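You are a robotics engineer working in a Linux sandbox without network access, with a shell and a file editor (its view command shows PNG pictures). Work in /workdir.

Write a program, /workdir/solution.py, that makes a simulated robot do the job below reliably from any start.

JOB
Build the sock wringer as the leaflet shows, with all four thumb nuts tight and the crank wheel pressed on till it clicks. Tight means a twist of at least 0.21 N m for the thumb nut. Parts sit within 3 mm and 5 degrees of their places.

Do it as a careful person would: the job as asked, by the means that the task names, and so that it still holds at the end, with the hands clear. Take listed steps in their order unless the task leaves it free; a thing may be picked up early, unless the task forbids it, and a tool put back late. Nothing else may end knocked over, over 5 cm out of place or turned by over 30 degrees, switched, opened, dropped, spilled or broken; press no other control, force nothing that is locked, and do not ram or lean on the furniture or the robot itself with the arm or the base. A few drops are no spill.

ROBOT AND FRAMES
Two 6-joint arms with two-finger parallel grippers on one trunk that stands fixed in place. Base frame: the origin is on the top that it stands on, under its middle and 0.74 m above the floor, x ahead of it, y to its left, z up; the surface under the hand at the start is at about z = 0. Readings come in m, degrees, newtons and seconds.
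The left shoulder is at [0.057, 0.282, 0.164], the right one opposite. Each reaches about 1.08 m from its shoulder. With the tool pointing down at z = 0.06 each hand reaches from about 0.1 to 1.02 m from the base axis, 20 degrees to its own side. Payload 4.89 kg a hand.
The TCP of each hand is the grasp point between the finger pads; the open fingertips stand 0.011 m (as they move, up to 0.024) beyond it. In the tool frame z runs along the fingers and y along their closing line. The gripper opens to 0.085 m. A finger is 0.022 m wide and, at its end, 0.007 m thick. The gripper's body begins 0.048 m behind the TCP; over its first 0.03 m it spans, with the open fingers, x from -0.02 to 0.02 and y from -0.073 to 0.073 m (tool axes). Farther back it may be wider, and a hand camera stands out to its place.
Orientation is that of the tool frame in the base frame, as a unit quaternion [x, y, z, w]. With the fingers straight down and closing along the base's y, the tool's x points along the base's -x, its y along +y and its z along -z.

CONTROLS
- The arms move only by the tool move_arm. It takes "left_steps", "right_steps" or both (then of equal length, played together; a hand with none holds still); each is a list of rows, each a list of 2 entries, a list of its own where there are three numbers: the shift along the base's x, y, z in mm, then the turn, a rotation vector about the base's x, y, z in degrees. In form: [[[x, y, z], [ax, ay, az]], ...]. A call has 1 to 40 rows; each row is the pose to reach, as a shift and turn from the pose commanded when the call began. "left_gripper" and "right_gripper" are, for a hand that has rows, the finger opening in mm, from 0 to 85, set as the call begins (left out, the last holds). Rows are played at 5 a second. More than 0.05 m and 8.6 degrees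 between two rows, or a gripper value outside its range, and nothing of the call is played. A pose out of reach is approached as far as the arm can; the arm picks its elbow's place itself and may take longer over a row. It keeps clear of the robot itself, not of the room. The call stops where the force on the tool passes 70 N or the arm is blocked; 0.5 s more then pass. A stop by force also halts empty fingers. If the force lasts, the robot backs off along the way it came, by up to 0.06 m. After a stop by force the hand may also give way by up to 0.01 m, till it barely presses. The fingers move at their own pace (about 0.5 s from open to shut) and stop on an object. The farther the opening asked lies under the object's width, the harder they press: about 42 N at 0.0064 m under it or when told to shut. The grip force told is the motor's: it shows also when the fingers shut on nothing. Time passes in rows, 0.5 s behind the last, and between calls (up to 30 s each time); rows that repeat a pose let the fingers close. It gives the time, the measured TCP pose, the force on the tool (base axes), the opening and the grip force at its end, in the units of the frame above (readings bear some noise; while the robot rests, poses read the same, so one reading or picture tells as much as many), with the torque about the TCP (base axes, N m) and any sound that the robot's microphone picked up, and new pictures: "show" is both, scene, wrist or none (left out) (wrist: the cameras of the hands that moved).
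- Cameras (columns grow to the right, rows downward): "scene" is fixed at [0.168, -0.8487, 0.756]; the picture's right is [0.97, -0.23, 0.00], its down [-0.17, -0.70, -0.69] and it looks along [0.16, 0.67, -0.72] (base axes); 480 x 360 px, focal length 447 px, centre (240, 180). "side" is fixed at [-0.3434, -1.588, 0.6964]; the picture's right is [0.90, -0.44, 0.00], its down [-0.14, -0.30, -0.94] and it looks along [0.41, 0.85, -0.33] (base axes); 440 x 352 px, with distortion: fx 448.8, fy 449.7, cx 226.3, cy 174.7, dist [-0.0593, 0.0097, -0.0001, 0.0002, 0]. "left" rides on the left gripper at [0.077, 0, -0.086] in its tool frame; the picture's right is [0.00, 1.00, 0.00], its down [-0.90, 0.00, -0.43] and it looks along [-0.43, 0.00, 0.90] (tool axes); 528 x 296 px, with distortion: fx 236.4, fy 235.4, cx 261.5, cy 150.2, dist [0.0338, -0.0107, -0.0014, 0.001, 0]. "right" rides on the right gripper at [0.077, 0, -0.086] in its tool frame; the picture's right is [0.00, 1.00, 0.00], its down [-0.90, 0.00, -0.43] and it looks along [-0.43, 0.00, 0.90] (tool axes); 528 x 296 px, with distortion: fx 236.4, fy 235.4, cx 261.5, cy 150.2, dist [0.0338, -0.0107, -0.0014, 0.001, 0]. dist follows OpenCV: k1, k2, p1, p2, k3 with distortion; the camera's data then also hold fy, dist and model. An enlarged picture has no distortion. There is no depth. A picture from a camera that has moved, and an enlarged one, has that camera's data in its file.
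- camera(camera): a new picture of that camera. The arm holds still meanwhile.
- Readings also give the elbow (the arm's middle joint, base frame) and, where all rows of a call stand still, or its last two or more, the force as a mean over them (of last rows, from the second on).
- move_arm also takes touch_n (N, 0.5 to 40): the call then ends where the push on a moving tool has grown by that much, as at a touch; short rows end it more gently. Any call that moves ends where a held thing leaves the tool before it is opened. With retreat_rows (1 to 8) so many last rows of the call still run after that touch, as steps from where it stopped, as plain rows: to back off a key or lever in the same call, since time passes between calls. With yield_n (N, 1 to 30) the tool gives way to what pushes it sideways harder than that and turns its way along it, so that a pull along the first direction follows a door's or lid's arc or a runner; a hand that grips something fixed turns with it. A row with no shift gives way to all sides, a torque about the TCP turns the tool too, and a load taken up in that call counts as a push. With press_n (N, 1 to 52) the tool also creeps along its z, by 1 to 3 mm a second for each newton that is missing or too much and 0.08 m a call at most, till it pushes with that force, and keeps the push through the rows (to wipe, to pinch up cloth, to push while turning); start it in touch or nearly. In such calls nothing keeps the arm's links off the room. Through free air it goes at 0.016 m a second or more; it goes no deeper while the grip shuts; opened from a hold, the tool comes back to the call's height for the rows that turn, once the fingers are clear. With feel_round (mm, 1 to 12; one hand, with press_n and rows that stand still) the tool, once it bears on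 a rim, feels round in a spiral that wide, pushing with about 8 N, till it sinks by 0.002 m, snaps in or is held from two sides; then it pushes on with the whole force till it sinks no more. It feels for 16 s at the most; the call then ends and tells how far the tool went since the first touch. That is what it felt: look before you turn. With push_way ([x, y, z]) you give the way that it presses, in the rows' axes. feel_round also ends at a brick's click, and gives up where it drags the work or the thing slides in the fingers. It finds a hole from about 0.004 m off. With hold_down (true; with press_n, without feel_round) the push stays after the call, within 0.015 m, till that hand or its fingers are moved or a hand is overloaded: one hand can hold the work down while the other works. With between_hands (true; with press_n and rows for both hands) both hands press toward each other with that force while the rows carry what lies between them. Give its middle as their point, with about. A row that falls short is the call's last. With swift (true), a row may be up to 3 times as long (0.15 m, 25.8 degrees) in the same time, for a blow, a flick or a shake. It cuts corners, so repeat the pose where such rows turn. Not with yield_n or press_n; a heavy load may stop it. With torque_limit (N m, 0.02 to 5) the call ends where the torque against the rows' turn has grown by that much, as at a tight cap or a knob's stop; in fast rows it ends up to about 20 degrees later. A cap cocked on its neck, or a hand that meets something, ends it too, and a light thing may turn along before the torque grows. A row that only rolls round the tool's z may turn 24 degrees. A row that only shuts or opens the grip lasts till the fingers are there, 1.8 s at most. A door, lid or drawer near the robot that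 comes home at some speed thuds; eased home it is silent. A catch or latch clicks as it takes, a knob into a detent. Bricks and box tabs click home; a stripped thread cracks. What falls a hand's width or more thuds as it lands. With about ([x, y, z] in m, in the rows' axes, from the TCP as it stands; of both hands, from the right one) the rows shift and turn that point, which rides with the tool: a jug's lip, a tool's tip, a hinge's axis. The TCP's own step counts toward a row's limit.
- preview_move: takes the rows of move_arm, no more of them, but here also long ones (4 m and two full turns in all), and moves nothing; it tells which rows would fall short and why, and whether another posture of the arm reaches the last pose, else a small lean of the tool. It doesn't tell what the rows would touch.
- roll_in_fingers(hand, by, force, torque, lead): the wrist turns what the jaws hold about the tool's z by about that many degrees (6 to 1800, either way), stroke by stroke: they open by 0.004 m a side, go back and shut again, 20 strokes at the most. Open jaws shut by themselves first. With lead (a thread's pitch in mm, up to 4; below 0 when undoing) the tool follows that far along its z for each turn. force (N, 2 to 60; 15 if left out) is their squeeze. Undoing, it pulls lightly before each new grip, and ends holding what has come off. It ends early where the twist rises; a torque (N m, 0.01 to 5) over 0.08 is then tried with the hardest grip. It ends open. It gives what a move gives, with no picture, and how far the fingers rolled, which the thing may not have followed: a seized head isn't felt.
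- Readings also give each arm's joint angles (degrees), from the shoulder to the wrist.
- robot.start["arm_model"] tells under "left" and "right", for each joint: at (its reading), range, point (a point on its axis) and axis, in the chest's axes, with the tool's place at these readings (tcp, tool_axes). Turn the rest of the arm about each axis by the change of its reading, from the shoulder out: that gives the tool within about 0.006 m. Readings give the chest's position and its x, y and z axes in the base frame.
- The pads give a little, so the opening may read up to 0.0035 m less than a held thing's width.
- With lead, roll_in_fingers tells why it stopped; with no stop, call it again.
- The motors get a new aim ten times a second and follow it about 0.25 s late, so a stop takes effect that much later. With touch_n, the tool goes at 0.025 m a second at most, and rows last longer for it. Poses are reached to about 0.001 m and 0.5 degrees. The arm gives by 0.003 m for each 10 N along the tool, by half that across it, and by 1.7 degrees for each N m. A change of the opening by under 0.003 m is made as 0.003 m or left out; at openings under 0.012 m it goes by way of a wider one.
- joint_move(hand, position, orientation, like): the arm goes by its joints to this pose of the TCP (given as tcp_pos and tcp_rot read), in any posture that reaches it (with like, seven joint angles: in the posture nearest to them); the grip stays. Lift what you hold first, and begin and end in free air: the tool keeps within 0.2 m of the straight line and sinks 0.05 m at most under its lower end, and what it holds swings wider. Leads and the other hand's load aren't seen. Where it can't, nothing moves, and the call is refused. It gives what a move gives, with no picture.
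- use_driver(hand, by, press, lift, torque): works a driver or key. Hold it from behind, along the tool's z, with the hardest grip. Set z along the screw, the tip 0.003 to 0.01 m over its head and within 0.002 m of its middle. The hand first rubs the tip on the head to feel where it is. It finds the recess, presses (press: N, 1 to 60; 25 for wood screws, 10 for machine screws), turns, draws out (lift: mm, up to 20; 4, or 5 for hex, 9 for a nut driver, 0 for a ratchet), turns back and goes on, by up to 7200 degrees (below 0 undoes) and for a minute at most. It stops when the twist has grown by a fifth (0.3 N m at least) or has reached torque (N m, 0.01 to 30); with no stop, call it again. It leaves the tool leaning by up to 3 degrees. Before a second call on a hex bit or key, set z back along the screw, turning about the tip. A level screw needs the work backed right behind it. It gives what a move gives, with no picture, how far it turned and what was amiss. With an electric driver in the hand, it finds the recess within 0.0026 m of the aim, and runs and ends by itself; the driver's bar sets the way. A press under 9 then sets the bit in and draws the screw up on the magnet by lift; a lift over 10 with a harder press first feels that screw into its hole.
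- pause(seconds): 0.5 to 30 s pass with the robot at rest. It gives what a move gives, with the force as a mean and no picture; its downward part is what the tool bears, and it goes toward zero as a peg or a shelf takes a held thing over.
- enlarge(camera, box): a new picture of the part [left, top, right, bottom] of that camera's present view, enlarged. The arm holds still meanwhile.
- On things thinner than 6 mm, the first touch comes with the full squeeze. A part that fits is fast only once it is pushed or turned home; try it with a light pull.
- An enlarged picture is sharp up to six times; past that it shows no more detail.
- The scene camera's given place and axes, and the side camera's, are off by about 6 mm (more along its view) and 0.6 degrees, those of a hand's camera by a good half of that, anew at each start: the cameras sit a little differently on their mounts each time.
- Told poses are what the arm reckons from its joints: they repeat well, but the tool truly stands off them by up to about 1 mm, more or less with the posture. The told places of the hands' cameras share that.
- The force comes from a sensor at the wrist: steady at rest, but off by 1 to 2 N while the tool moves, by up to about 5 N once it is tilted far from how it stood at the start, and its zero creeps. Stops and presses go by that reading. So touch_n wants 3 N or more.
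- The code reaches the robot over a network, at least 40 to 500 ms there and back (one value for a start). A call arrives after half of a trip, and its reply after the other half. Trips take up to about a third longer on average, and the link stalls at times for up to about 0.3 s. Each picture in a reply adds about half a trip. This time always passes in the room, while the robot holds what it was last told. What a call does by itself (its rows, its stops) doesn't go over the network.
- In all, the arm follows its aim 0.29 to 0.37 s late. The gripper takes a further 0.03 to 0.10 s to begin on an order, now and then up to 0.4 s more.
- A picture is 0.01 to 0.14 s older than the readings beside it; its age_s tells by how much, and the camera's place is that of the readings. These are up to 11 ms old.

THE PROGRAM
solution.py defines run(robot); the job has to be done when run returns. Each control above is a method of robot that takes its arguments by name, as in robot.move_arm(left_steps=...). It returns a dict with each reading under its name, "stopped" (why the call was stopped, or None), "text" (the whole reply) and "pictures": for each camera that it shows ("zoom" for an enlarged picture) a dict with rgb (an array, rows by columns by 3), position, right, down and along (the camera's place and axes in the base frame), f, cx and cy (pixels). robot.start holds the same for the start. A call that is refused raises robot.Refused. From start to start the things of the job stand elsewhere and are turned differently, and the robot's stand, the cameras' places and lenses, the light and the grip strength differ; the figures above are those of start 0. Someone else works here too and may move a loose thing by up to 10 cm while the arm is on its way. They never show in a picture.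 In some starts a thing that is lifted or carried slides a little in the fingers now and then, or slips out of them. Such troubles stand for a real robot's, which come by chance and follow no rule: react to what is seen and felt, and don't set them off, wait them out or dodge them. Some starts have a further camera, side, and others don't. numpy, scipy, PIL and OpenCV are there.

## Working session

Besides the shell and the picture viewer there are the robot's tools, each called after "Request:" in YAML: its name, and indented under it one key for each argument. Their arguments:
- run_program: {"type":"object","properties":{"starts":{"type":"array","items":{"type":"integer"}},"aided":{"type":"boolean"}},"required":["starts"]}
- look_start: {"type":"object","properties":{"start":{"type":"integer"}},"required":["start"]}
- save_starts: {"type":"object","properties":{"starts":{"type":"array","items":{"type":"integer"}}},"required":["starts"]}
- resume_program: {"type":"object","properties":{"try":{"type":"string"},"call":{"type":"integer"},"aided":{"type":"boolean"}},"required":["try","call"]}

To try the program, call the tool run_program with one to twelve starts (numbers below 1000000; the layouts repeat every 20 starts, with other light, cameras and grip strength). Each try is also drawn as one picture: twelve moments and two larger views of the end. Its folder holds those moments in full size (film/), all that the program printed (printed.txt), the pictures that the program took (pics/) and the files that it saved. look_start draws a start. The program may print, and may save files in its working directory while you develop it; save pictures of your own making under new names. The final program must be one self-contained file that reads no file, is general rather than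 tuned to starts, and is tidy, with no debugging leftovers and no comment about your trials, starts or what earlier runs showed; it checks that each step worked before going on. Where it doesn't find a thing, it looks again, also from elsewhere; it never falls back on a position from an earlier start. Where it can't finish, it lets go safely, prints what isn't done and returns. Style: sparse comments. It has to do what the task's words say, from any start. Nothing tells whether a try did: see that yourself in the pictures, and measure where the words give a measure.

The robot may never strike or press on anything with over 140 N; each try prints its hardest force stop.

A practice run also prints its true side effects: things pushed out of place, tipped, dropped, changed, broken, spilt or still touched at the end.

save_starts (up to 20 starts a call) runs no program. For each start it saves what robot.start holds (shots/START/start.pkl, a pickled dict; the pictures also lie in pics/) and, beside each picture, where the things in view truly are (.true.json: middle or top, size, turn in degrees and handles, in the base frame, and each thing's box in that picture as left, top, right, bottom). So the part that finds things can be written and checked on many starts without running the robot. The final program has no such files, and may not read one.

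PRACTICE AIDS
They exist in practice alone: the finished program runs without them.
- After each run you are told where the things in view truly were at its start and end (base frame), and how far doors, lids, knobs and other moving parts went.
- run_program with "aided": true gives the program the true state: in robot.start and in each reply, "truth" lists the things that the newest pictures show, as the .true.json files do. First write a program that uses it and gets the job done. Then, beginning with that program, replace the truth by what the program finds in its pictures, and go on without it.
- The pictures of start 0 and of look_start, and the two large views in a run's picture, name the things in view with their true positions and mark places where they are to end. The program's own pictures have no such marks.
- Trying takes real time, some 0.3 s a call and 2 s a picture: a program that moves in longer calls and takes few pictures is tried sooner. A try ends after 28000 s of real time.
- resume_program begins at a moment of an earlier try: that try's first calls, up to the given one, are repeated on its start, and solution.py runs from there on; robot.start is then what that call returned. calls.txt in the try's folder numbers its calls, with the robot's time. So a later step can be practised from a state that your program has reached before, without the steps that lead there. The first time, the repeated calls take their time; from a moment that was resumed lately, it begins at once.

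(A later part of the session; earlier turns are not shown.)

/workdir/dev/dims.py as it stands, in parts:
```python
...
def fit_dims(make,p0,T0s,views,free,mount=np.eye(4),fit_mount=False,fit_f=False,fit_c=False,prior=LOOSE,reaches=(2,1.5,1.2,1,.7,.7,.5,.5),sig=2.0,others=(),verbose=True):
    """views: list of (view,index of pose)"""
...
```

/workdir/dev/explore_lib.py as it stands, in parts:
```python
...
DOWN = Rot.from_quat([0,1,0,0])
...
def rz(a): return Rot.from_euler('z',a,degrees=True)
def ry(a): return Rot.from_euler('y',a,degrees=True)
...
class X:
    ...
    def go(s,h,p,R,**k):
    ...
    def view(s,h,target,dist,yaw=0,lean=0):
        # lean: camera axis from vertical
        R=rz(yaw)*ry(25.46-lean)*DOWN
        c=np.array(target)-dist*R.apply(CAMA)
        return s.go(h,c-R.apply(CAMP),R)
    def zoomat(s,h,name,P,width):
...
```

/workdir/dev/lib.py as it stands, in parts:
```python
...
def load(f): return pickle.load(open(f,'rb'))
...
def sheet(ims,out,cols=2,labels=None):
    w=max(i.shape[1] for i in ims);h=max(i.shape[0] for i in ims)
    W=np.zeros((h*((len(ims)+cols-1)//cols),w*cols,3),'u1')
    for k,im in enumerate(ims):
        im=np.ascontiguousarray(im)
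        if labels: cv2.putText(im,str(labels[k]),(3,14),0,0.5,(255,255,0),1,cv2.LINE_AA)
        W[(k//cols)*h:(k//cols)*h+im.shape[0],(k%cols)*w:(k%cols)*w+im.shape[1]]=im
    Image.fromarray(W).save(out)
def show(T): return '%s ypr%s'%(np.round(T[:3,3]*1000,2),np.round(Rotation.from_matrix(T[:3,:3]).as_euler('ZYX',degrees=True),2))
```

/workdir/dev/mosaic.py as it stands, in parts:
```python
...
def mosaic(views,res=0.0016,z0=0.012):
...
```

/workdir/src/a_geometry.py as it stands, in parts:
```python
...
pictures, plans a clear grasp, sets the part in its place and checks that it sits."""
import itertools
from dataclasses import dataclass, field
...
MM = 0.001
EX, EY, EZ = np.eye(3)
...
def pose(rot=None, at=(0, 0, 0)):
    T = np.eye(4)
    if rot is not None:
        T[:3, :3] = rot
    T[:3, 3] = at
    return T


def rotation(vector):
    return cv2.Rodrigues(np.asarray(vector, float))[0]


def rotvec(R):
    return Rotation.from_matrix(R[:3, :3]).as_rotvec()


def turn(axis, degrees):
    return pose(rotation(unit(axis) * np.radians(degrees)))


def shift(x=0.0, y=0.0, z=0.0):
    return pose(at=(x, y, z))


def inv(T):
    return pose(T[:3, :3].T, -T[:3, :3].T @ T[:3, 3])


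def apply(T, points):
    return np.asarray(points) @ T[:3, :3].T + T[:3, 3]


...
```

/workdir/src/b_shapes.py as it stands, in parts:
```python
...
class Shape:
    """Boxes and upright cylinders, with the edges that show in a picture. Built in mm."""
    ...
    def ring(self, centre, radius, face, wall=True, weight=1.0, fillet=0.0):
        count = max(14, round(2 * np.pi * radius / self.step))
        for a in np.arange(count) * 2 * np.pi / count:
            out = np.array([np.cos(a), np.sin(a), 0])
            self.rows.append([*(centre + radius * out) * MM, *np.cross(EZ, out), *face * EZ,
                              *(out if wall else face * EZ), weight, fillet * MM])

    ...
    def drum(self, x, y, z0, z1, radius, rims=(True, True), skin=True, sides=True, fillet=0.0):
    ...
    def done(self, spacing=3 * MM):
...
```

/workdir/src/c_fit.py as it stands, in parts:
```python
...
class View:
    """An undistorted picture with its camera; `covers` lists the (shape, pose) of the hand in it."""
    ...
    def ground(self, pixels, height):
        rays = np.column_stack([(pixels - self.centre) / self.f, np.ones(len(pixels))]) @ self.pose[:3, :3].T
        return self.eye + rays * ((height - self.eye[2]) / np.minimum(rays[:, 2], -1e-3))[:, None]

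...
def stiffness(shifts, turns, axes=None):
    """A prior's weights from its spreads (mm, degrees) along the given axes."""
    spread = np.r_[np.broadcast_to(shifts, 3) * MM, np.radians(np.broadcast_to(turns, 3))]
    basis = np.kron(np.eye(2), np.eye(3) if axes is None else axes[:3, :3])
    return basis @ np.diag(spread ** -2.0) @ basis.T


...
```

View /workdir/pics/a.png

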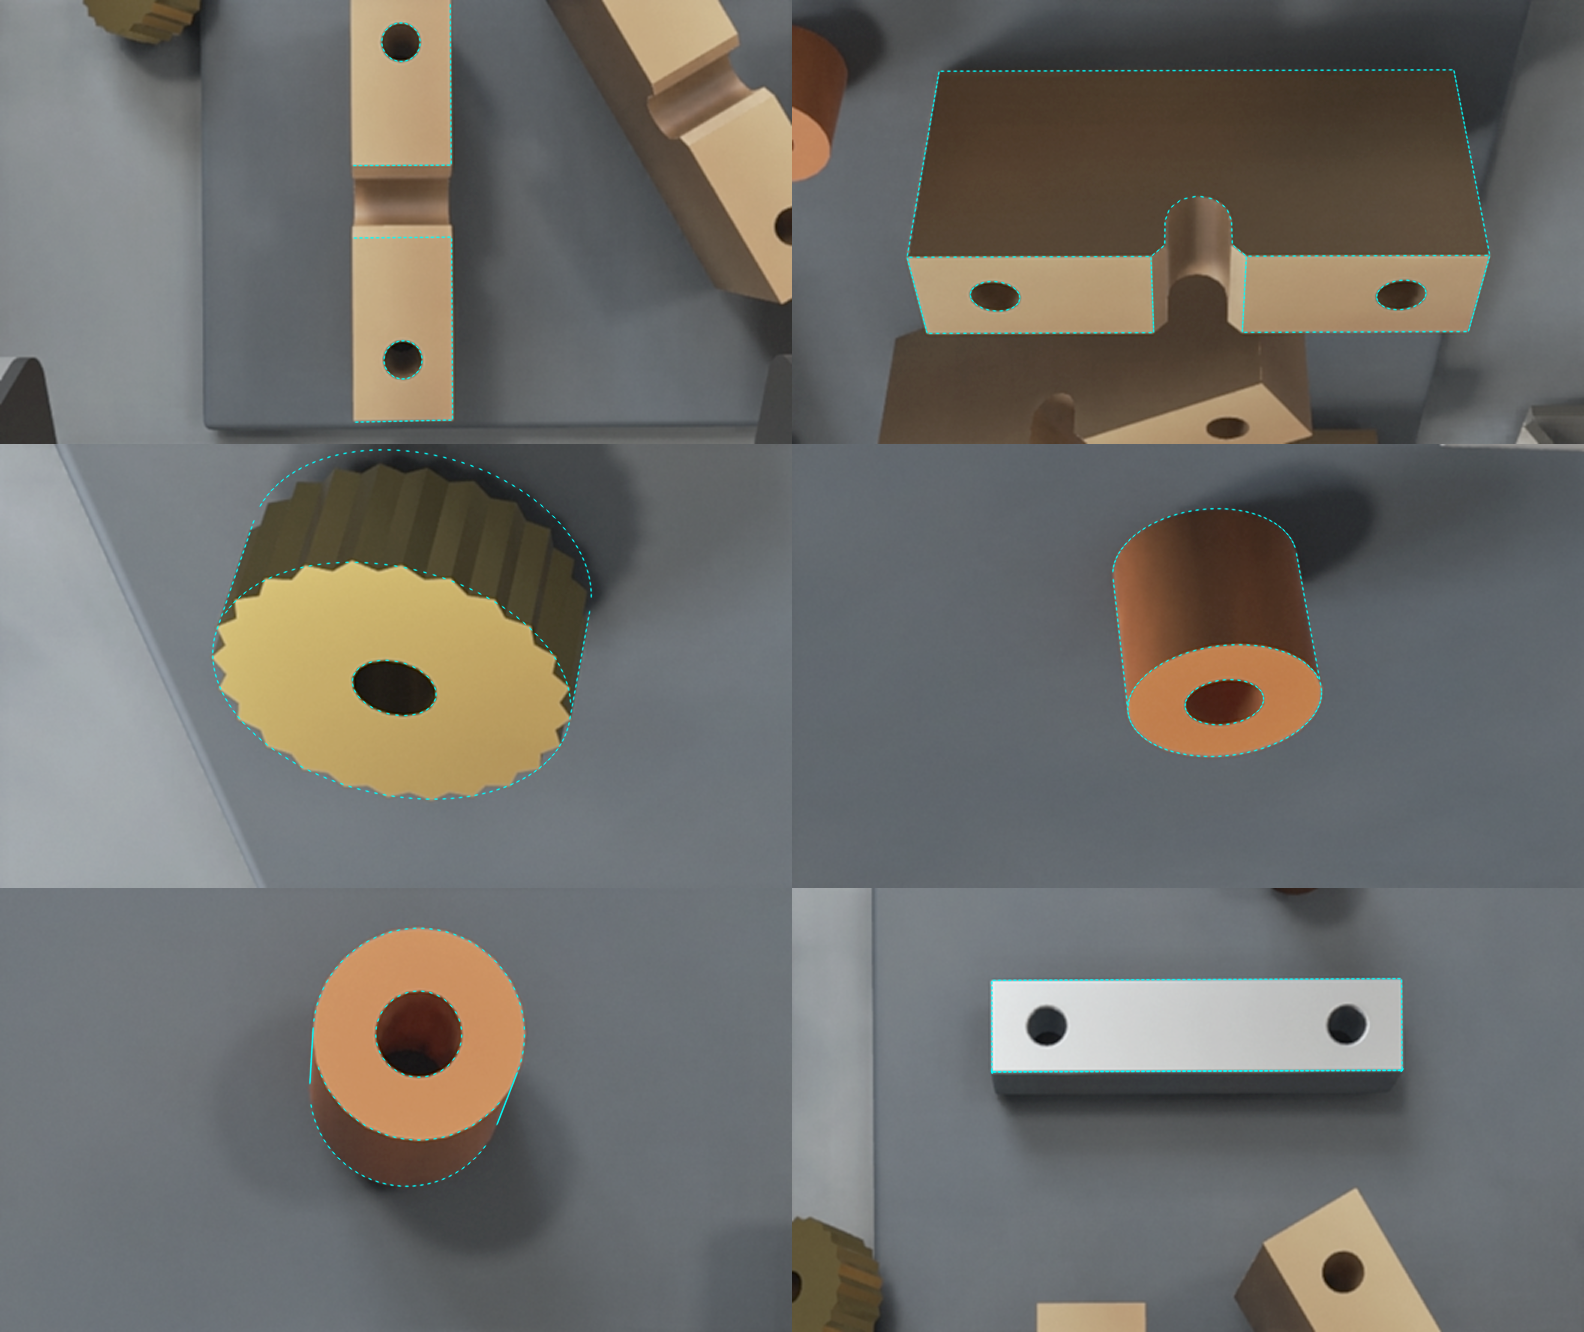

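View /workdir/pics/leaf.png

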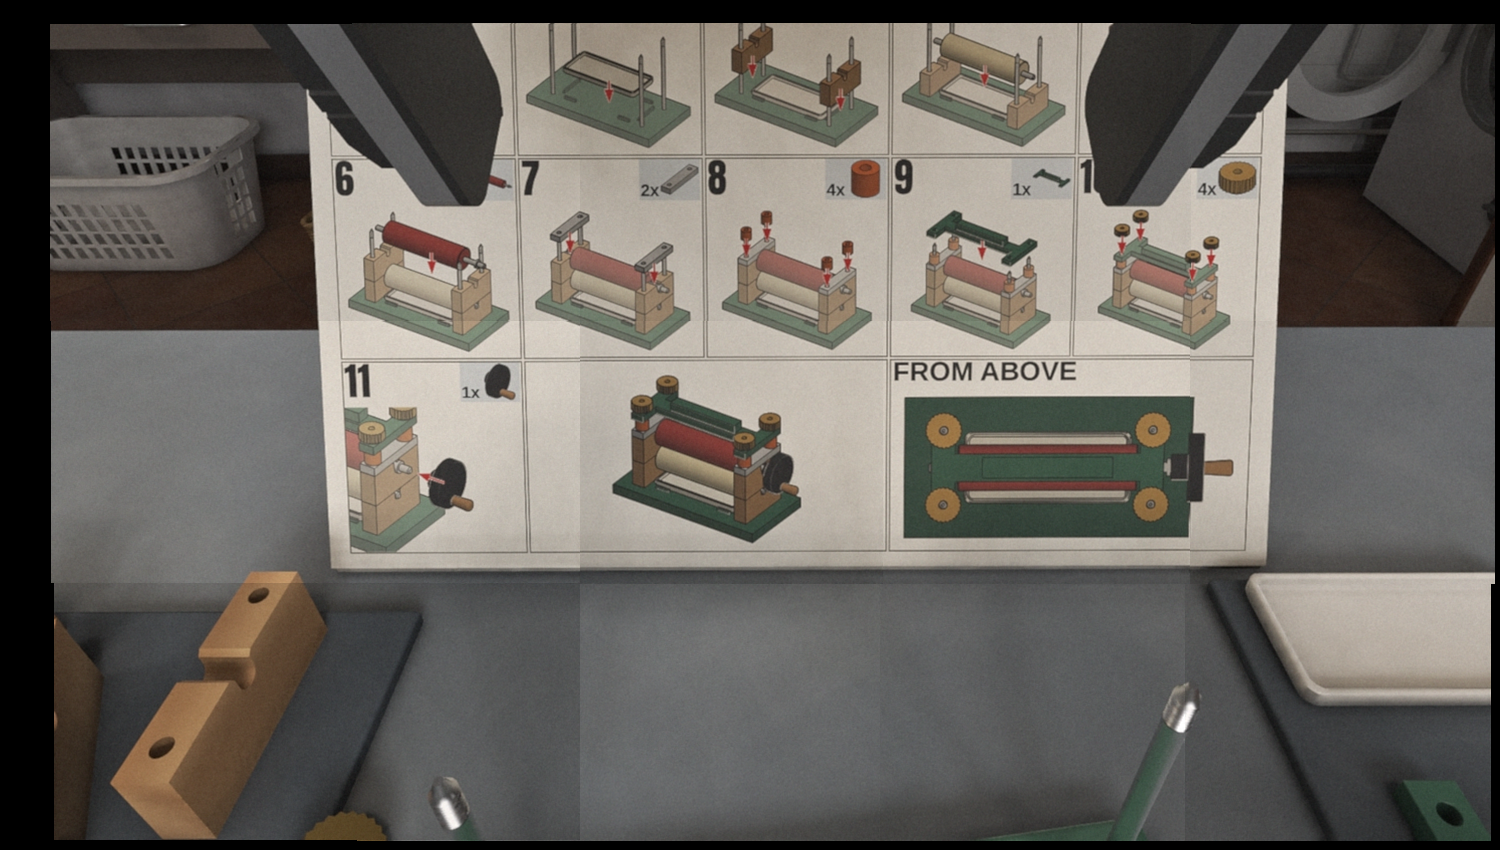

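```bash
cd /workdir; cat > solution.py <<'E'
exec(open('/workdir/dev/explore_lib.py').read())
def run(robot):
    x=X(robot)
    P=[0.223,0.245,0.016]
    for k,(yaw,lean,dist) in enumerate([(-90,55,0.2),(-90,78,0.3),(-130,78,0.3)]):
        x.view('left',P,dist,yaw,lean); x.view('left',P,dist,yaw,lean)
        x.zoomat('left','nut_%d'%k,P,0.06)
    x.go('left',[0.3,0.3,0.3],DOWN)
    P=[0.2,-0.1,0.0]
    x.go('right',[0.45,-0.6,0.3],DOWN)
    x.go('right',[0.55,-0.62,0.25],rz(90)*ry(-35)*DOWN);x.go('right',[0.55,-0.62,0.25],rz(90)*ry(-35)*DOWN)
    x.zoomat('right','side',[0.6,-0.33,0.1],0.8)
    x.go('right',[0.45,-0.6,0.3],DOWN)
    x.go('right',[0.3,-0.42,0.2],DOWN)
    P=[0.25,-0.48,0.012]
    x.view('right',P,0.25,90,70);x.view('right',P,0.25,90,70)
    x.zoomat('right','chock',P,0.14)
E
```

```text
(no output)
```

Request:
run_program:
  starts: [0]

```text
start 0: the program ran to its end; ended at 32 s after 19 calls; force stops 0; side effects: none; picture: runs/010_start0/film.png
truly, at the start (base frame, m): wringer base middle [0.34, -0.141, 0.069], turned -83.0 degrees; bearing block middle [0.411, 0.268, 0.027], turned 64.0 degrees; rubber spring middle [0.31, 0.208, 0.016], turned 0.0 degrees; bearing block middle [0.445, 0.182, 0.027], turned -90.0 degrees; rubber spring middle [0.305, 0.116, 0.016], turned 79.0 degrees; bearing block middle [0.425, 0.131, 0.027], turned 120.0 degrees; rubber spring middle [0.382, 0.192, 0.016], turned 9.0 degrees; bearing block middle [0.445, 0.074, 0.027], turned -90.0 degrees; rubber spring middle [0.48, 0.279, 0.016], turned -107.0 degrees; keeper plate middle [0.332, 0.282, 0.013], turned -2.0 degrees; keeper plate middle [0.345, 0.095, 0.013], turned 0.0 degrees; lower roller middle [0.222, -0.425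, 0.026], turned 180.0 degrees; drive roller middle [0.29, -0.433, 0.026], turned 180.0 degrees; top bridge middle [0.378, -0.425, 0.019], turned -90.0 degrees; drip tray middle [0.477, -0.385, 0.013], turned -90.0 degrees; thumb nut middle [0.223, 0.245, 0.016], turned -90.0 degrees
truly, at the end (base frame, m): wringer base middle [0.34, -0.141, 0.069], turned -83.0 degrees; bearing block middle [0.411, 0.268, 0.027], turned 64.0 degrees; bearing block middle [0.445, 0.182, 0.027], turned -90.0 degrees; bearing block middle [0.425, 0.131, 0.027], turned 120.0 degrees; rubber spring middle [0.382, 0.192, 0.016], turned 9.0 degrees; bearing block middle [0.445, 0.074, 0.027], turned -90.0 degrees; rubber spring middle [0.48, 0.279, 0.016], turned -107.0 degrees; keeper plate middle [0.332, 0.282, 0.013], turned -2.0 degrees; keeper plate middle [0.345, 0.095, 0.013], turned 0.0 degrees; lower roller middle [0.222, -0.425, 0.026], turned 180.0 degrees; drive roller middle [0.29, -0.433, 0.026], turned 180.0 degrees; top bridge middle [0.378, -0.425, 0.019], turned -90.0 degrees; drip tray middle [0.477, -0.385, 0.013], turned -90.0 degrees; thumb nut middle [0.395, 0.02, 0.011], turned 7.0 degrees; crank wheel middle [0.487, -0.515, 0.032], turned -173.0 degrees; roller board middle [0.35, -0.435, 0.007], turned -90.0 degrees
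 -0.4, -0.8]
left_wrist_torque: [0.05, 0.08, -0.04]
left_opening: 0.0851
left_grasp_force: 0.1
left_joint angles: [16.5, 0.5, 0.0, 86.7, 58.9, 86.0, 32.6]
left_elbow: [0.062, 0.412, 0.5891]
right_tcp_pos: [0.5268, -0.1924, 0.3226]
right_tcp_rot: [0.001, 1.0, 0.001, 0.0]
right_wrist_force: [-0.4, 0.1, -0.2]
right_wrist_torque: [-0.03, -0.06, -0.01]
right_opening: 0.0851
right_grasp_force: 0.1
right_joint angles: [11.0, 1.4, 0.0, 92.2, 93.6, 89.9, 11.1]
right_elbow: [0.0691, -0.411, 0.5893]
left joints allow a turn about the tool's z of: [200.0, -140.0]
chest position: [0.0002, 0.0, 0.1638]
chest axes: [[1.0, 0.0, 0.0], [0.0, 1.0, 0.0], [0.0, 0.0, 1.0]]
off 0.14548944579648945 time_s: 30.6
left_tcp_pos: [0.3712, 0.1707, 0.3483]
left_tcp_rot: [-0.143, 0.959, 0.07, -0.237]
left_wrist_force: [0.4, -0.3, -1.2]
left_wrist_torque: [0.06, 0.12, -0.03]
left_opening: 0.0851
left_grasp_force: 0.0
left_joint angles: [16.4, 0.5, 0.0, 86.7, 58.9, 86.0, 32.3]
left_elbow: [0.062, 0.412, 0.5891]
right_tcp_pos: [0.2839, -0.4791, 0.1641]
right_tcp_rot: [-0.242, 0.96, 0.099, 0.099]
right_wrist_force: [-0.2, 0.7, -0.2]
right_wrist_torque: [-0.08, 0.05, 0.0]
right_opening: 0.0851
right_grasp_force: 0.1
right_joint angles: [-68.8, -47.0, 0.0, 142.8, 85.7, 77.3, -98.1]
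right_elbow: [-0.0463, -0.128, 0.4539]
right hand out of reach, approached as far as the arm can: row 5 (row 5: the arm would meet the robot's body; short by 0.012 m and 6.0 degrees)
right joints allow a turn about the tool's z of: [140.0, 0.0]
chest position: [0.0002, 0.0, 0.1638]
chest axes: [[1.0, 0.0, 0.0], [0.0, 1.0, 0.0], [0.0, 0.0, 1.0]]
off 0.14551699472083193 time_s: 31.8
left_tcp_pos: [0.3711, 0.1707, 0.3483]
left_tcp_rot: [-0.142, 0.959, 0.07, -0.237]
left_wrist_force: [0.7, -0.4, -0.8]
left_mean force: [0.58, -0.35, -0.93]
left_wrist_torque: [0.06, 0.12, -0.03]
left_opening: 0.0851
left_grasp_force: 0.0
left_joint angles: [16.4, 0.5, 0.0, 86.6, 58.9, 86.0, 32.3]
left_elbow: [0.062, 0.412, 0.5891]
right_tcp_pos: [0.2838, -0.4791, 0.1642]
right_tcp_rot: [-0.241, 0.961, 0.099, 0.099]
right_wrist_force: [-0.4, 0.5, -0.5]
right_mean force: [-0.24, 0.57, -0.3]
right_wrist_torque: [-0.06, -0.01, -0.01]
right_opening: 0.0851
right_grasp_force: 0.0
right_joint angles: [-68.7, -47.1, 0.0, 142.8, 85.8, 77.4, -98.0]
right_elbow: [-0.0463, -0.128, 0.4539]
right joints allow a turn about the tool's z of: [140.0, 0.0]
chest position: [0.0002, 0.0, 0.1638]
chest axes: [[1.0, 0.0, 0.0], [0.0, 1.0, 0.0], [0.0, 0.0, 1.0]]
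```

```bash
cd /workdir; cat > dev/t3.py <<'E'
exec(open('/workdir/dev/lib.py').read())
def g(f,s=1.0): 
    im=cv2.resize(load(f)['rgb'],None,fx=s,fy=s,interpolation=cv2.INTER_CUBIC); return (255*(im/255.)**0.7).astype('u1')
N=['nut_0','nut_1','nut_2','side','chock']
sheet([g('runs/010_start0/'+n+'.pkl') for n in N],'pics/a.png',3,N)
E
python dev/t3.py; grep -E "out of reach|^off" runs/010_start0/printed.txt | cut -c1-200
```

```text
off 0.08226577405609357 time_s: 2.8
left hand out of reach, approached as far as the arm can: row 10 (row 10: the arm would meet the robot's body; short by 0.014 m and 3.0 degrees)
off 0.08257650844343747 time_s: 3.9
off 0.15519917964790625 time_s: 5.5
left hand out of reach, approached as far as the arm can: row 1 (row 1: the arm would meet the robot's body; short by 0.031 m and 6.0 degrees)
off 0.15519917964790625 time_s: 6.6
off 0.15541149369000645 time_s: 9.2
off 0.1552979279197878 time_s: 10.3
off 0.15532369426459056 time_s: 15.1
off 0.14548944579648945 time_s: 30.6
right hand out of reach, approached as far as the arm can: row 5 (row 5: the arm would meet the robot's body; short by 0.012 m and 6.0 degrees)
off 0.14551699472083193 time_s: 31.8
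```

View /workdir/pics/a.png

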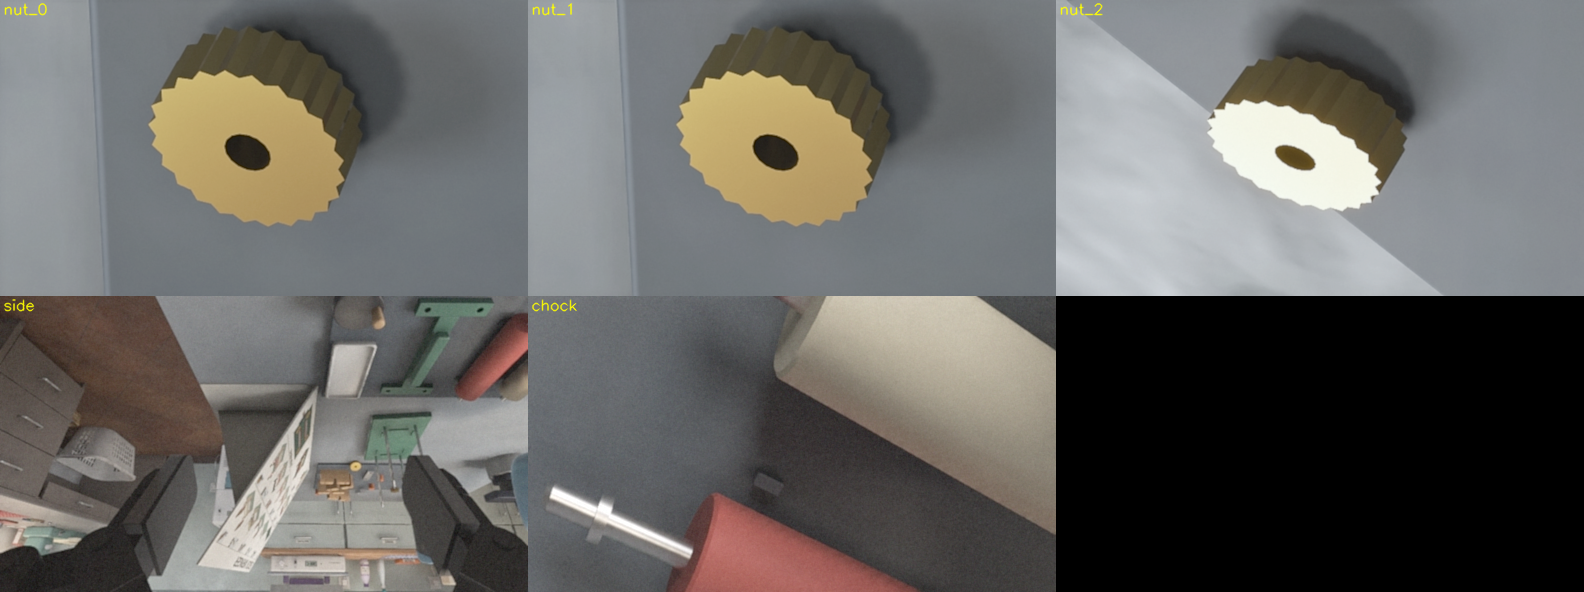

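```bash
cd /workdir; cat > dev/t7.py <<'E'
exec(open('/workdir/dev/lib.py').read());exec(open('/workdir/dev/dims.py').read())
import json
seen={}
for f in glob.glob('shots/**/*.true.json',recursive=True):
    J=json.load(open(f))
    for t in (J if isinstance(J,list) else J.get('things',[])): seen.setdefault(t['name'],[]).append(t)
for s in range(20):
    for z in load(f'data/survey{s}.pkl')['views']:
        for t in z['truth'] or []: seen.setdefault(t['name'],[]).append(t)
for k,v in seen.items():
    print(k,len(v),v[0]['size'], sorted({(tuple(t['centre']),t['yaw']) for t in v})[:6] if 'board' in k or 'leaf' in k else '')
for s in (0,1,7,13):
    st=load(f'shots/{s}/start.pkl'); print(st['chest position'],[ (j['point']) for j in st['arm_model']['left']['joints'][:2]] if 'joints' in st['arm_model']['left'] else st['arm_model']['left'])
V=lambda f: View(load(f),np.eye(4))
vs=[V('runs/010_start0/nut_0.pkl'),V('runs/010_start0/nut_2.pkl'),V('runs/004_start0/b8.pkl')]
def nut(R,H,b):
    s=Shape(0.7); s.drum(0,0,7.5-H,7.5,R); s.ring(np.array([0,0,7.5]),b,1,wall=False); return s.done(0.02)
for v in vs:
    best=max((fit(nut(13.6,10,3.2),shift(*v.ground(np.array([[u,w]]),.0155)[0]),[v],reaches=(5,3,2,1,.7),prior=stiffness(5,.3)) for u in (230,260,290) for w in (100,130,160)),key=lambda F:F.support)
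    fit_dims(nut,dict(R=13.6,H=10,b=3.2),[best.pose],[(v,0)],'H b'.split(),prior=stiffness(5,.3),reaches=(1,1,.7,.7,.7))
E
python dev/t7.py; grep -A14 -m1 "^off" runs/010_start0/printed.txt | head -16; cat dev/mosaic.py | head -40
```

```text
wringer base 560 [0.22, 0.11, 0.139] 
bearing block 2240 [0.018, 0.08, 0.037] 
rubber spring 2240 [0.018, 0.018, 0.016] 
keeper plate 1120 [0.018, 0.08, 0.01] 
lower roller 560 [0.036, 0.036, 0.182] 
drive roller 560 [0.036, 0.036, 0.198] 
top bridge 560 [0.178, 0.08, 0.022] 
drip tray 560 [0.128, 0.056, 0.01] 
thumb nut 560 [0.028, 0.028, 0.015] 
[0.0002, 0.0, 0.1638] {'at': [1.33, 3.89, 0.01, 92.54, 96.47, 89.97, 1.32], 'range': [[-170.0, 170.0], [-95.0, 112.0], [0.0, 0.0], [2.0, 164.0], [-66.0, 273.0], [-170.0, 170.0], [-175.0, 175.0]], 'point': [[0.06, 0.42, 0.0], [0.0568, 0.282, 0.0], [0.0568, 0.282, 0.0], [0.0886, 0.4123, 0.4241], [0.4781, 0.4033, 0.3801], [0.4751, 0.2764, 0.3801], [0.5752, 0.274, 0.2802]], 'axis': [[0.0, 0.0, -1.0], [0.0231, 0.9997, 0.0], [0.0, 0.0, 0.0], [0.0231, 0.9997, 0.0], [-0.0231, -0.9997, 0.0], [0.9997, -0.0231, 0.0007], [-0.0007, 0.0005, 1.0]], 'slides': [False, False, False, False, False, False, False], 'tcp': [0.5753, 0.2739, 0.1382], 'tool_axes': [[-1.0, 0.0, -0.0007], [0.0, 1.0, -0.0005], [0.0007, -0.0005, -1.0]]}
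[-0.0002, -0.0002, 0.164] {'at': [3.08, 20.06, 0.01, 79.88, 99.97, 89.98, 3.07], 'range': [[-170.0, 170.0], [-95.0, 112.0], [0.0, 0.0], [2.0, 164.0], [-66.0, 273.0], [-170.0, 170.0], [-175.0, 175.0]], 'point': [[0.06, 0.42, 0.0], [0.0526, 0.2822, 0.0], [0.0526, 0.2822, 0.0], [0.2052, 0.4052, 0.3993], [0.5907, 0.3844, 0.3316], [0.5839, 0.2576, 0.3316], [0.6838, 0.2522, 0.2317]], 'axis': [[0.0, 0.0, -1.0], [0.0538, 0.9986, 0.0], [0.0, 0.0, 0.0], [0.0538, 0.9986, 0.0], [-0.0538, -0.9986, 0.0], [0.9986, -0.0538, 0.0005], [-0.0005, 0.0003, 1.0]], 'slides': [False, False, False, False, False, False, False], 'tcp': [0.6839, 0.2521, 0.0896], 'tool_axes': [[-1.0, 0.0002, -0.0005], [0.0002, 1.0, -0.0003], [0.0005, -0.0003, -1.0]]}
[-0.0002, 0.0002, 0.1641] {'at': [17.1, 7.86, 0.01, 86.94, 94.8, 89.99, 17.01], 'range': [[-170.0, 170.0], [-95.0, 112.0], [0.0, 0.0], [2.0, 164.0], [-66.0, 273.0], [-170.0, 170.0], [-175.0, 175.0]], 'point': [[0.06, 0.42, 0.0], [0.0194, 0.2881, 0.0], [0.0194, 0.2881, 0.0], [0.1135, 0.3962, 0.421], [0.4868, 0.2814, 0.3883], [0.4495, 0.16, 0.3883], [0.5451, 0.1306, 0.2883]], 'axis': [[0.0, 0.0, -1.0], [0.294, 0.9558, 0.0], [0.0, 0.0, 0.0], [0.294, 0.9558, 0.0], [-0.294, -0.9558, 0.0], [0.9558, -0.294, 0.0001], [0.0, 0.0003, 1.0]], 'slides': [False, False, False, False, False, False, False], 'tcp': [0.5451, 0.1305, 0.1463], 'tool_axes': [[-1.0, 0.0016, 0.0], [0.0016, 1.0, -0.0003], [0.0, -0.0003, -1.0]]}
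[-0.0, 0.0002, 0.1638] {'at': [14.32, 6.27, 0.01, 97.59, 104.01, 90.06, 14.47], 'range': [[-170.0, 170.0], [-95.0, 112.0], [0.0, 0.0], [2.0, 164.0], [-66.0, 273.0], [-170.0, 170.0], [-175.0, 175.0]], 'point': [[0.06, 0.42, 0.0], [0.0259, 0.2863, 0.0], [0.0259, 0.2863, 0.0], [0.1032, 0.4017, 0.4225], [0.472, 0.3076, 0.3286], [0.4406, 0.1846, 0.3286], [0.5378, 0.1599, 0.2289]], 'axis': [[0.0, 0.0, -1.0], [0.2473, 0.9689, 0.0], [0.0, 0.0, 0.0], [0.2473, 0.9689, 0.0], [-0.2473, -0.9689, 0.0], [0.9689, -0.2473, 0.0026], [-0.0028, -0.0004, 1.0]], 'slides': [False, False, False, False, False, False, False], 'tcp': [0.5382, 0.1599, 0.0868], 'tool_axes': [[-1.0, -0.0027, -0.0028], [-0.0027, 1.0, 0.0004], [0.0028, 0.0004, -1.0]]}
H=10.13(0.12) b=3.19(0.04)
['[223.5  252.34  18.54] ypr[-0.   -0.09  0.67]'] medres 0.096 support [0.55]
H=10.48(0.08) b=3.11(0.12)
['[230.16 250.45  18.88] ypr[-0.   -0.47  0.37]'] medres 0.105 support [0.7]
H=10.13(0.10) b=3.19(0.04)
['[225.43 251.95  17.73] ypr[-0.   -0.16  0.9 ]'] medres 0.113 support [0.5]
off 0.08226577405609357 time_s: 2.8
left_tcp_pos: [0.2938, 0.294, 0.1354]
left_tcp_rot: [0.569, 0.794, -0.151, 0.152]
left_wrist_force: [1.0, 1.0, -1.2]
left_wrist_torque: [-0.19, 0.11, -0.06]
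left_opening: 0.0851
left_grasp_force: 0.1
left_joint angles: [-31.1, -46.7, 0.0, 149.0, 92.8, 67.0, -104.2]
left_elbow: [-0.2009, 0.254, 0.4561]
left hand out of reach, approached as far as the arm can: row 10 (row 10: the arm would meet the robot's body; short by 0.014 m and 3.0 degrees)
right_tcp_pos: [0.5268, -0.1924, 0.3226]
right_tcp_rot: [0.0, 1.0, 0.001, 0.0]
right_wrist_force: [0.0, 0.0, -0.1]
right_wrist_torque: [0.01, 0.0, 0.0]
right_opening: 0.0851
import pickle,numpy as np,cv2,sys
from PIL import Image
def mosaic(views,res=0.0016,z0=0.012):
    X,Y=np.meshgrid(np.arange(0.66,-0.04,-res),np.arange(0.56,-0.70,-res),indexing='ij')
    out=np.zeros(X.shape+(3,),'u1');best=np.full(X.shape,9.)
    for z in views:
        P=np.stack([X,Y,X*0+z0],-1)-z['position']
        d=P@z['along'];u=z['cx']+z['f']*(P@z['right'])/d;v=z['cy']+z['f']*(P@z['down'])/d
        ok=(u>0)&(u<527)&(v>0)&(v<295)&(d>0)
        c=np.hypot(P[...,0],P[...,1]*0.7)+((P@z['down'])/d>0.1)*0.3
        m=ok&(c<best)
        im=cv2.remap(z['rgb'],u.astype('f4'),v.astype('f4'),cv2.INTER_AREA)
        out[m]=im[m];best[m]=c[m]
    return out
if __name__=='__main__':
  for g in range(2):
    ims=[]
    for s in range(g*10,g*10+10):
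        im=mosaic(pickle.load(open(f'data/survey{s}.pkl','rb'))['views'],0.0019)
        cv2.putText(im,str(s),(5,20),0,0.7,(255,255,0),2); ims.append(im)
    ims+=[ims[0]*0]*2
    Image.fromarray(np.vstack([np.hstack(ims[i:i+3]) for i in range(0,12,3)])).save(f'pics/m{g}.png')
```

```bash
cd /workdir
cat > dev/t3.py <<'E'
exec(open('/workdir/dev/lib.py').read())
ims=[];lab=[]
for s in range(20):
    st=load(f'shots/{s}/start.pkl')
    if 'side' in st['pictures'] and len(ims)<5: ims.append(st['pictures']['side']['rgb']); lab.append(s)
S=load('data/survey7.pkl')['views']
exec(open('dev/mosaic.py').read().split("if __name__")[0])
ims.append(mosaic(S,0.0026))
sheet([(255*(i/255.)**.7).astype('u1') for i in ims],'pics/a.png',3,lab+['m'])
E
python dev/t3.py
```

```text
(no output)
```

View /workdir/pics/a.png

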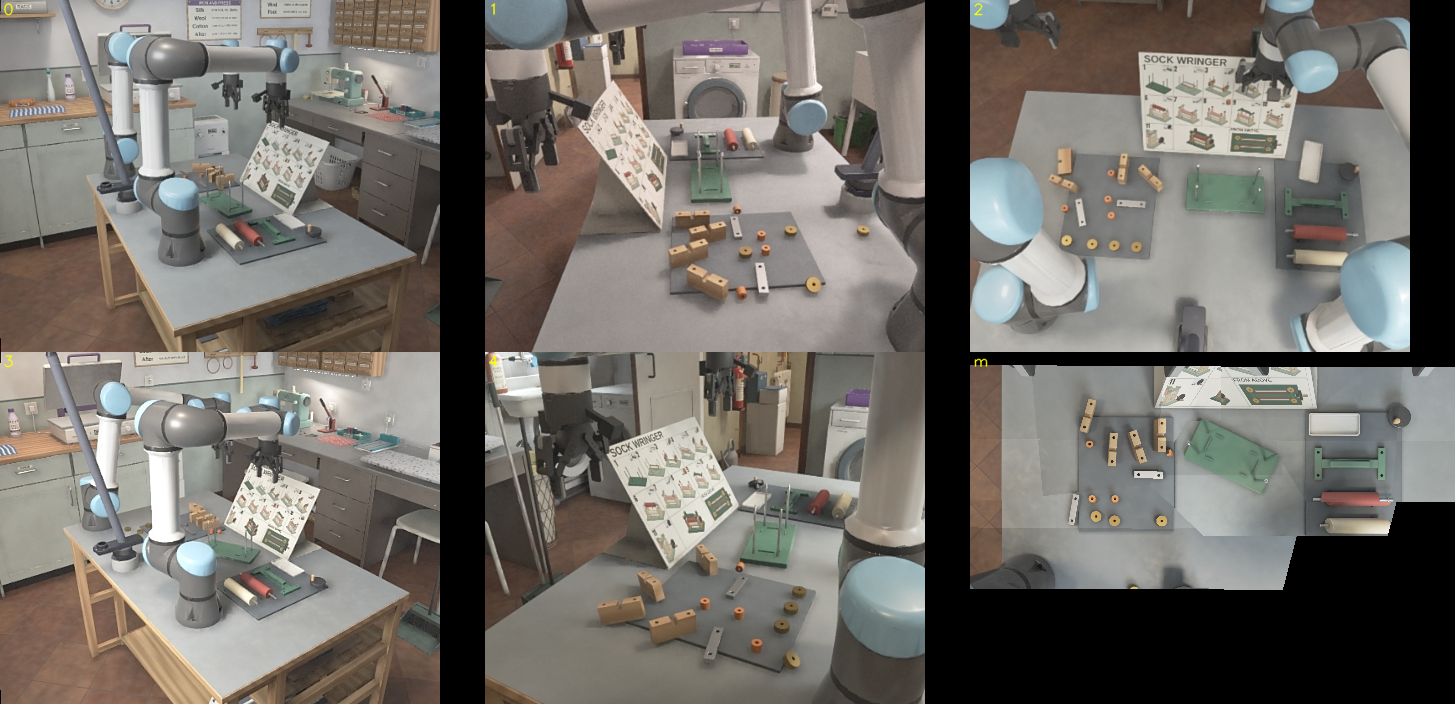

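```bash
cd /workdir; cat > src/e_arm.py <<'E'
# ---------------------------------------------------------------- the arms and hands

UPPER_ARM, FOREARM, WRIST_LINK, WRIST_ASIDE, SHOULDER_ASIDE, TOOL_LENGTH = 0.425, 0.392, 0.1, 0.134, 0.138, 0.242
FLIP = np.diag([-1.0, 1.0, -1.0])


def fingertip(opening):
    """How far the fingertips stand beyond the TCP."""
    return (-32.85 + np.sqrt(57.15 ** 2 - (opening / MM / 2 - 5.2) ** 2)) * MM


@functools.cache
def hand_shape(opening_mm, bare=False):
    """The gripper in its tool frame; the bare one is only the fingers."""
    half, tip = opening_mm / 2, fingertip(opening_mm * MM) / MM
    spans = []
    for s in (-1, 1):
        spans += [(-11, 11, s * half, s * (half + 7), tip - 38, tip),
                  (-10, 10, s * half, s * (half + 13), tip - 40, tip - 4),
                  (-19, 19, s * half, s * (half + 18), tip - 60, tip - 35),
                  (-15, 15, s * (half + 10), s * max(half + 35, 50), tip - 72, tip - 41)]
    if not bare:
        spans += [(-20, 20, -63 - 0.3 * half, 63 + 0.3 * half, -101, -46), (-57, -30, -17, 17, -123, -79),
                  (62, 100, -16, 16, -118, -79), (36, 72, -7, 7, -129, -100)]
    shape = Shape(1)
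    for span in np.reshape(spans, (-1, 3, 2)):
        shape.box(span.mean(1), np.ptp(span, axis=1), edges=False, skin=False)
    if not bare:
        shape.drum(0, 0, -190, -99, 39, rims=(False, False), skin=False, sides=False)
    return shape.done(9 * MM)


class Kinematics:
    """One six-joint arm with its elbow up. Joint angles are in degrees, from the shoulder out."""

    def __init__(self, start, name):
        model = start["arm_model"][name]
        self.side = 1 if name == "left" else -1
        self.shoulder = np.array(start["chest position"]) + model["point"][0]
        self.limits = np.delete(np.array(model["range"], float), 2, axis=0) + (3, -3)

    def chain(self, q):
        """Forward and inward directions, elbow, forearm's end, wrist centre and tool pose."""
        swing = turn(EZ, -self.side * q[0])[:3, :3]
        ahead, inward = swing[:, 0], -self.side * swing[:, 1]
        a, b, pitch = np.radians([q[1], q[1] + q[2], q[1] + q[2] - q[3]])
        elbow = self.shoulder + UPPER_ARM * (np.sin(a) * ahead + np.cos(a) * EZ)
        end = elbow + FOREARM * (np.sin(b) * ahead + np.cos(b) * EZ)
        wrist = end + WRIST_LINK * (np.cos(pitch) * ahead - np.sin(pitch) * EZ) + WRIST_ASIDE * inward
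        R = (swing @ rotation(pitch * EY) @ rotation(self.side * np.radians(q[4] - 90) * EX)
             @ rotation(self.side * np.radians(q[5]) * EZ) @ FLIP)
        return inward, elbow, end, wrist, pose(R, wrist + TOOL_LENGTH * R[:, 2])

    def tool(self, q):
        return self.chain(q)[-1]

    def joints(self, T):
        """The joint angles for a tool pose, or None where it is out of reach."""
        wrist = T[:3, 3] - TOOL_LENGTH * T[:3, 2] - self.shoulder
        square = wrist[0] ** 2 + wrist[1] ** 2 - WRIST_ASIDE ** 2
        if square < 0.07 ** 2:
            return None
        swing = np.arctan2(wrist[1], wrist[0]) + self.side * np.arctan2(WRIST_ASIDE, np.sqrt(square))
        R = rotation(-swing * EZ) @ T[:3, :3] @ FLIP
        pitch, lean, roll = np.arctan2(R[0, 2], R[2, 2]), -np.arcsin(np.clip(R[1, 2], -1, 1)), np.arctan2(R[1, 0], R[1, 1])
        ahead, up = np.sqrt(square) - WRIST_LINK * np.cos(pitch), wrist[2] + WRIST_LINK * np.sin(pitch)
        cosine = (ahead ** 2 + up ** 2 - UPPER_ARM ** 2 - FOREARM ** 2) / (2 * UPPER_ARM * FOREARM)
        if abs(cosine) > 0.97 or abs(lean) > np.radians(68):
            return None
        bend = np.arccos(cosine)
        rise = np.arctan2(ahead, up) - np.arctan2(FOREARM * np.sin(bend), UPPER_ARM + FOREARM * cosine)
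        q = np.degrees([-self.side * swing, rise, bend, rise + bend - pitch, np.pi / 2 + self.side * lean, self.side * roll])
        return q if ((q > self.limits[:, 0]) & (q < self.limits[:, 1])).all() else None

    def links(self, q):
        """The arm as capsules (two ends and a radius), from the pedestal to the hand camera."""
        inward, elbow, end, wrist, T = self.chain(q)
        shoulder, aside = self.shoulder, SHOULDER_ASIDE * inward
        on_tool = apply(T, [(0, 0, -0.12), (0, -0.05, -0.07), (0, 0.05, -0.07), (0, 0, -0.03), (0, 0, 0),
                            (-0.035, 0, -0.1), (0.085, 0, -0.1)])
        capsules = [(shoulder * (1, 1, 0), shoulder, 0.075), (shoulder, shoulder + 1.15 * aside, 0.062),
                    (shoulder + aside, elbow + aside, 0.052), (elbow, elbow + 1.1 * aside, 0.058),
                    (elbow, end, 0.042), (end - 0.1 * inward * 0.2, end + WRIST_ASIDE * inward, 0.042),
                    (end + WRIST_ASIDE * inward, wrist, 0.042), (wrist - 0.02 * T[:3, 2], on_tool[0], 0.042),
                    (on_tool[1], on_tool[2], 0.036), (on_tool[3], on_tool[4], 0.035), (on_tool[5], on_tool[6], 0.028)]
        return np.array([[*a, *b, r] for a, b, r in capsules])


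def gaps(first, second):
    """The gaps between all capsules of one set and all of another."""
    a, u = first[:, None, :3], first[:, None, 3:6] - first[:, None, :3]
    b, v = second[None, :, :3], second[None, :, 3:6] - second[None, :, :3]
    uu, vv, uv = (u * u).sum(-1), (v * v).sum(-1), (u * v).sum(-1)
    ud, vd = (u * (b - a)).sum(-1), (v * (b - a)).sum(-1)
    s = np.clip((ud * vv - vd * uv) / np.maximum(uu * vv - uv ** 2, 1e-12), 0, 1)
    t = np.clip((s * uv - vd) / vv, 0, 1)
    s = np.clip((t * uv + ud) / uu, 0, 1)
    return np.linalg.norm(a + s[..., None] * u - b - t[..., None] * v, axis=-1) - first[:, 6:] - second[:, 6]

E
sed -i 's/^import itertools/import functools\nimport itertools/' src/a_geometry.py
cat > solution.py <<'E'
exec(open('/workdir/dev/lib.py').read())
import re
def run(robot):
    st=robot.start; rng=np.random.default_rng(int(st['left_tcp_pos'][0]*1e4)); out=[]
    K={n:Kinematics(st,n) for n in ('left','right')}
    Q={n:np.delete(st[n+'_joint angles'],2) for n in K}
    for n in K: print(n,show(K[n].tool(Q[n])),st[n+'_tcp_pos'],K[n].joints(K[n].tool(Q[n]))-Q[n])
    for it in range(220):
        n=('left','right')[it%2]; k=K[n]; T0=k.tool(Q[n])
        while True:
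            p=[rng.uniform(-.05,.4),k.side*rng.uniform(-.35,.65),rng.uniform(0.03,.3)]
            T=shift(*p)@turn([*rng.normal(size=2),0],rng.uniform(0,50))@turn(EZ,rng.uniform(-180,180))@DOWN
            q=k.joints(T)
            if q is not None: break
        ts=np.r_[np.linspace(0,.5,9)[1:],np.linspace(.5,1,32)[1:]]
        qs=[Q[n]+t*(q-Q[n]) for t in ts]
        rows=[[list((k.tool(x)[:3,3]-T0[:3,3])*1000),list(np.degrees(rotvec(k.tool(x)@inv(T0))))] for x in qs]
        try: r=robot.preview_move(**{n+'_steps':rows})
        except robot.Refused as e: print(e); continue
        out.append((n,qs,Q,{a:b for a,b in r.items() if 'short' in a or a=='text'}))
    pickle.dump((out,{a:b for a,b in st.items() if a!='pictures'}),open('prev.pkl','wb'))
E
```

```text
(no output)
```

Request:
run_program:
  starts: [0,1]

```text
start 0: the program ran to its end; ended at 68 s after 220 calls; force stops 0; side effects: none; picture: runs/011_start0/film.png
truly, at the start (base frame, m): wringer base middle [0.34, -0.141, 0.069], turned -83.0 degrees; bearing block middle [0.411, 0.268, 0.027], turned 64.0 degrees; rubber spring middle [0.31, 0.208, 0.016], turned 0.0 degrees; bearing block middle [0.445, 0.182, 0.027], turned -90.0 degrees; rubber spring middle [0.305, 0.116, 0.016], turned 79.0 degrees; bearing block middle [0.425, 0.131, 0.027], turned 120.0 degrees; rubber spring middle [0.382, 0.192, 0.016], turned 9.0 degrees; bearing block middle [0.445, 0.074, 0.027], turned -90.0 degrees; rubber spring middle [0.48, 0.279, 0.016], turned -107.0 degrees; keeper plate middle [0.332, 0.282, 0.013], turned -2.0 degrees; keeper plate middle [0.345, 0.095, 0.013], turned 0.0 degrees; lower roller middle [0.222, -0.425, 0.026], turned 180.0 degrees; drive roller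 middle [0.29, -0.433, 0.026], turned 180.0 degrees; top bridge middle [0.378, -0.425, 0.019], turned -90.0 degrees; drip tray middle [0.477, -0.385, 0.013], turned -90.0 degrees; thumb nut middle [0.223, 0.245, 0.016], turned -90.0 degrees
truly, at the end (base frame, m): wringer base middle [0.34, -0.141, 0.069], turned -83.0 degrees; bearing block middle [0.411, 0.268, 0.027], turned 64.0 degrees; rubber spring middle [0.31, 0.208, 0.016], turned 0.0 degrees; bearing block middle [0.445, 0.182, 0.027], turned -90.0 degrees; rubber spring middle [0.305, 0.116, 0.016], turned 79.0 degrees; bearing block middle [0.425, 0.131, 0.027], turned 120.0 degrees; rubber spring middle [0.382, 0.192, 0.016], turned 9.0 degrees; bearing block middle [0.445, 0.074, 0.027], turned -90.0 degrees; rubber spring middle [0.48, 0.279, 0.016], turned -107.0 degrees; keeper plate middle [0.332, 0.282, 0.013], turned -2.0 degrees; keeper plate middle [0.345, 0.095, 0.013], turned 0.0 degrees; lower roller middle [0.222, -0.425, 0.026], turned 180.0 degrees; drive roller middle [0.29, -0.433, 0.026], turned 180.0 degrees; top bridge middle [0.378, -0.425, 0.019], turned -90.0 degrees; drip tray middle [0.477, -0.385, 0.013], turned -90.0 degrees; thumb nut middle [0.223, 0.245, 0.016], turned -90.0 degrees
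left [575.91 274.26 302.29] ypr[-180.     0.1 -180. ] [0.5753, 0.2738, 0.3021] [-0.  0. -0. -0.  0. -0.]
right [ 526.95 -192.34  322.06] ypr[179.9   -0.02 179.9 ] [0.5268, -0.1924, 0.3226] [-0.  0.  0.  0.  0. -0.]

start 1: the program ran to its end; ended at 17 s after 220 calls; force stops 0; side effects: none; picture: runs/011_start1/film.png
truly, at the start (base frame, m): wringer base middle [0.389, -0.146, 0.069], turned 89.0 degrees; bearing block middle [0.425, 0.279, 0.027], turned -128.0 degrees; rubber spring middle [0.293, 0.136, 0.016], turned -120.0 degrees; bearing block middle [0.457, 0.195, 0.027], turned -68.0 degrees; rubber spring middle [0.294, 0.186, 0.016], turned 93.0 degrees; bearing block middle [0.413, 0.132, 0.027], turned 106.0 degrees; rubber spring middle [0.362, 0.293, 0.008], turned -178.0 degrees; bearing block middle [0.445, 0.074, 0.027], turned -90.0 degrees; rubber spring middle [0.33, 0.012, 0.008], turned 8.0 degrees; keeper plate middle [0.319, 0.264, 0.013], turned -5.0 degrees; keeper plate middle [0.345, 0.095, 0.013], turned 0.0 degrees; lower roller middle [0.222, -0.425, 0.026], turned 180.0 degrees; drive roller middle [0.29, -0.433, 0.026], turned 180.0 degrees; top bridge middle [0.378, -0.425, 0.019], turned -90.0 degrees; drip tray middle [0.477, -0.385, 0.013], turned -90.0 degrees; thumb nut middle [0.05, 0.129, 0.008], turned 19.0 degrees
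truly, at the end (base frame, m): wringer base middle [0.389, -0.146, 0.069], turned 89.0 degrees; bearing block middle [0.425, 0.279, 0.027], turned -128.0 degrees; rubber spring middle [0.293, 0.136, 0.016], turned -120.0 degrees; bearing block middle [0.457, 0.195, 0.027], turned -68.0 degrees; rubber spring middle [0.294, 0.186, 0.016], turned 93.0 degrees; bearing block middle [0.413, 0.132, 0.027], turned 106.0 degrees; rubber spring middle [0.362, 0.293, 0.008], turned -178.0 degrees; bearing block middle [0.445, 0.074, 0.027], turned -90.0 degrees; rubber spring middle [0.33, 0.012, 0.008], turned 8.0 degrees; keeper plate middle [0.319, 0.264, 0.013], turned -5.0 degrees; keeper plate middle [0.345, 0.095, 0.013], turned 0.0 degrees; lower roller middle [0.222, -0.425, 0.026], turned 180.0 degrees; drive roller middle [0.29, -0.433, 0.026], turned 180.0 degrees; top bridge middle [0.378, -0.425, 0.019], turned -90.0 degrees; drip tray middle [0.477, -0.385, 0.013], turned -90.0 degrees; thumb nut middle [0.05, 0.129, 0.008], turned 19.0 degrees
left [683.73 251.81 253.04] ypr[180.   0. 180.] [0.6837, 0.2521, 0.2536] [ 0.  0. -0.  0.  0.  0.]
right [ 646.17 -360.65  326.91] ypr[ 180.      0.09 -179.89] [0.6462, -0.3603, 0.3267] [ 0.  0. -0. -0.  0.  0.]
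```

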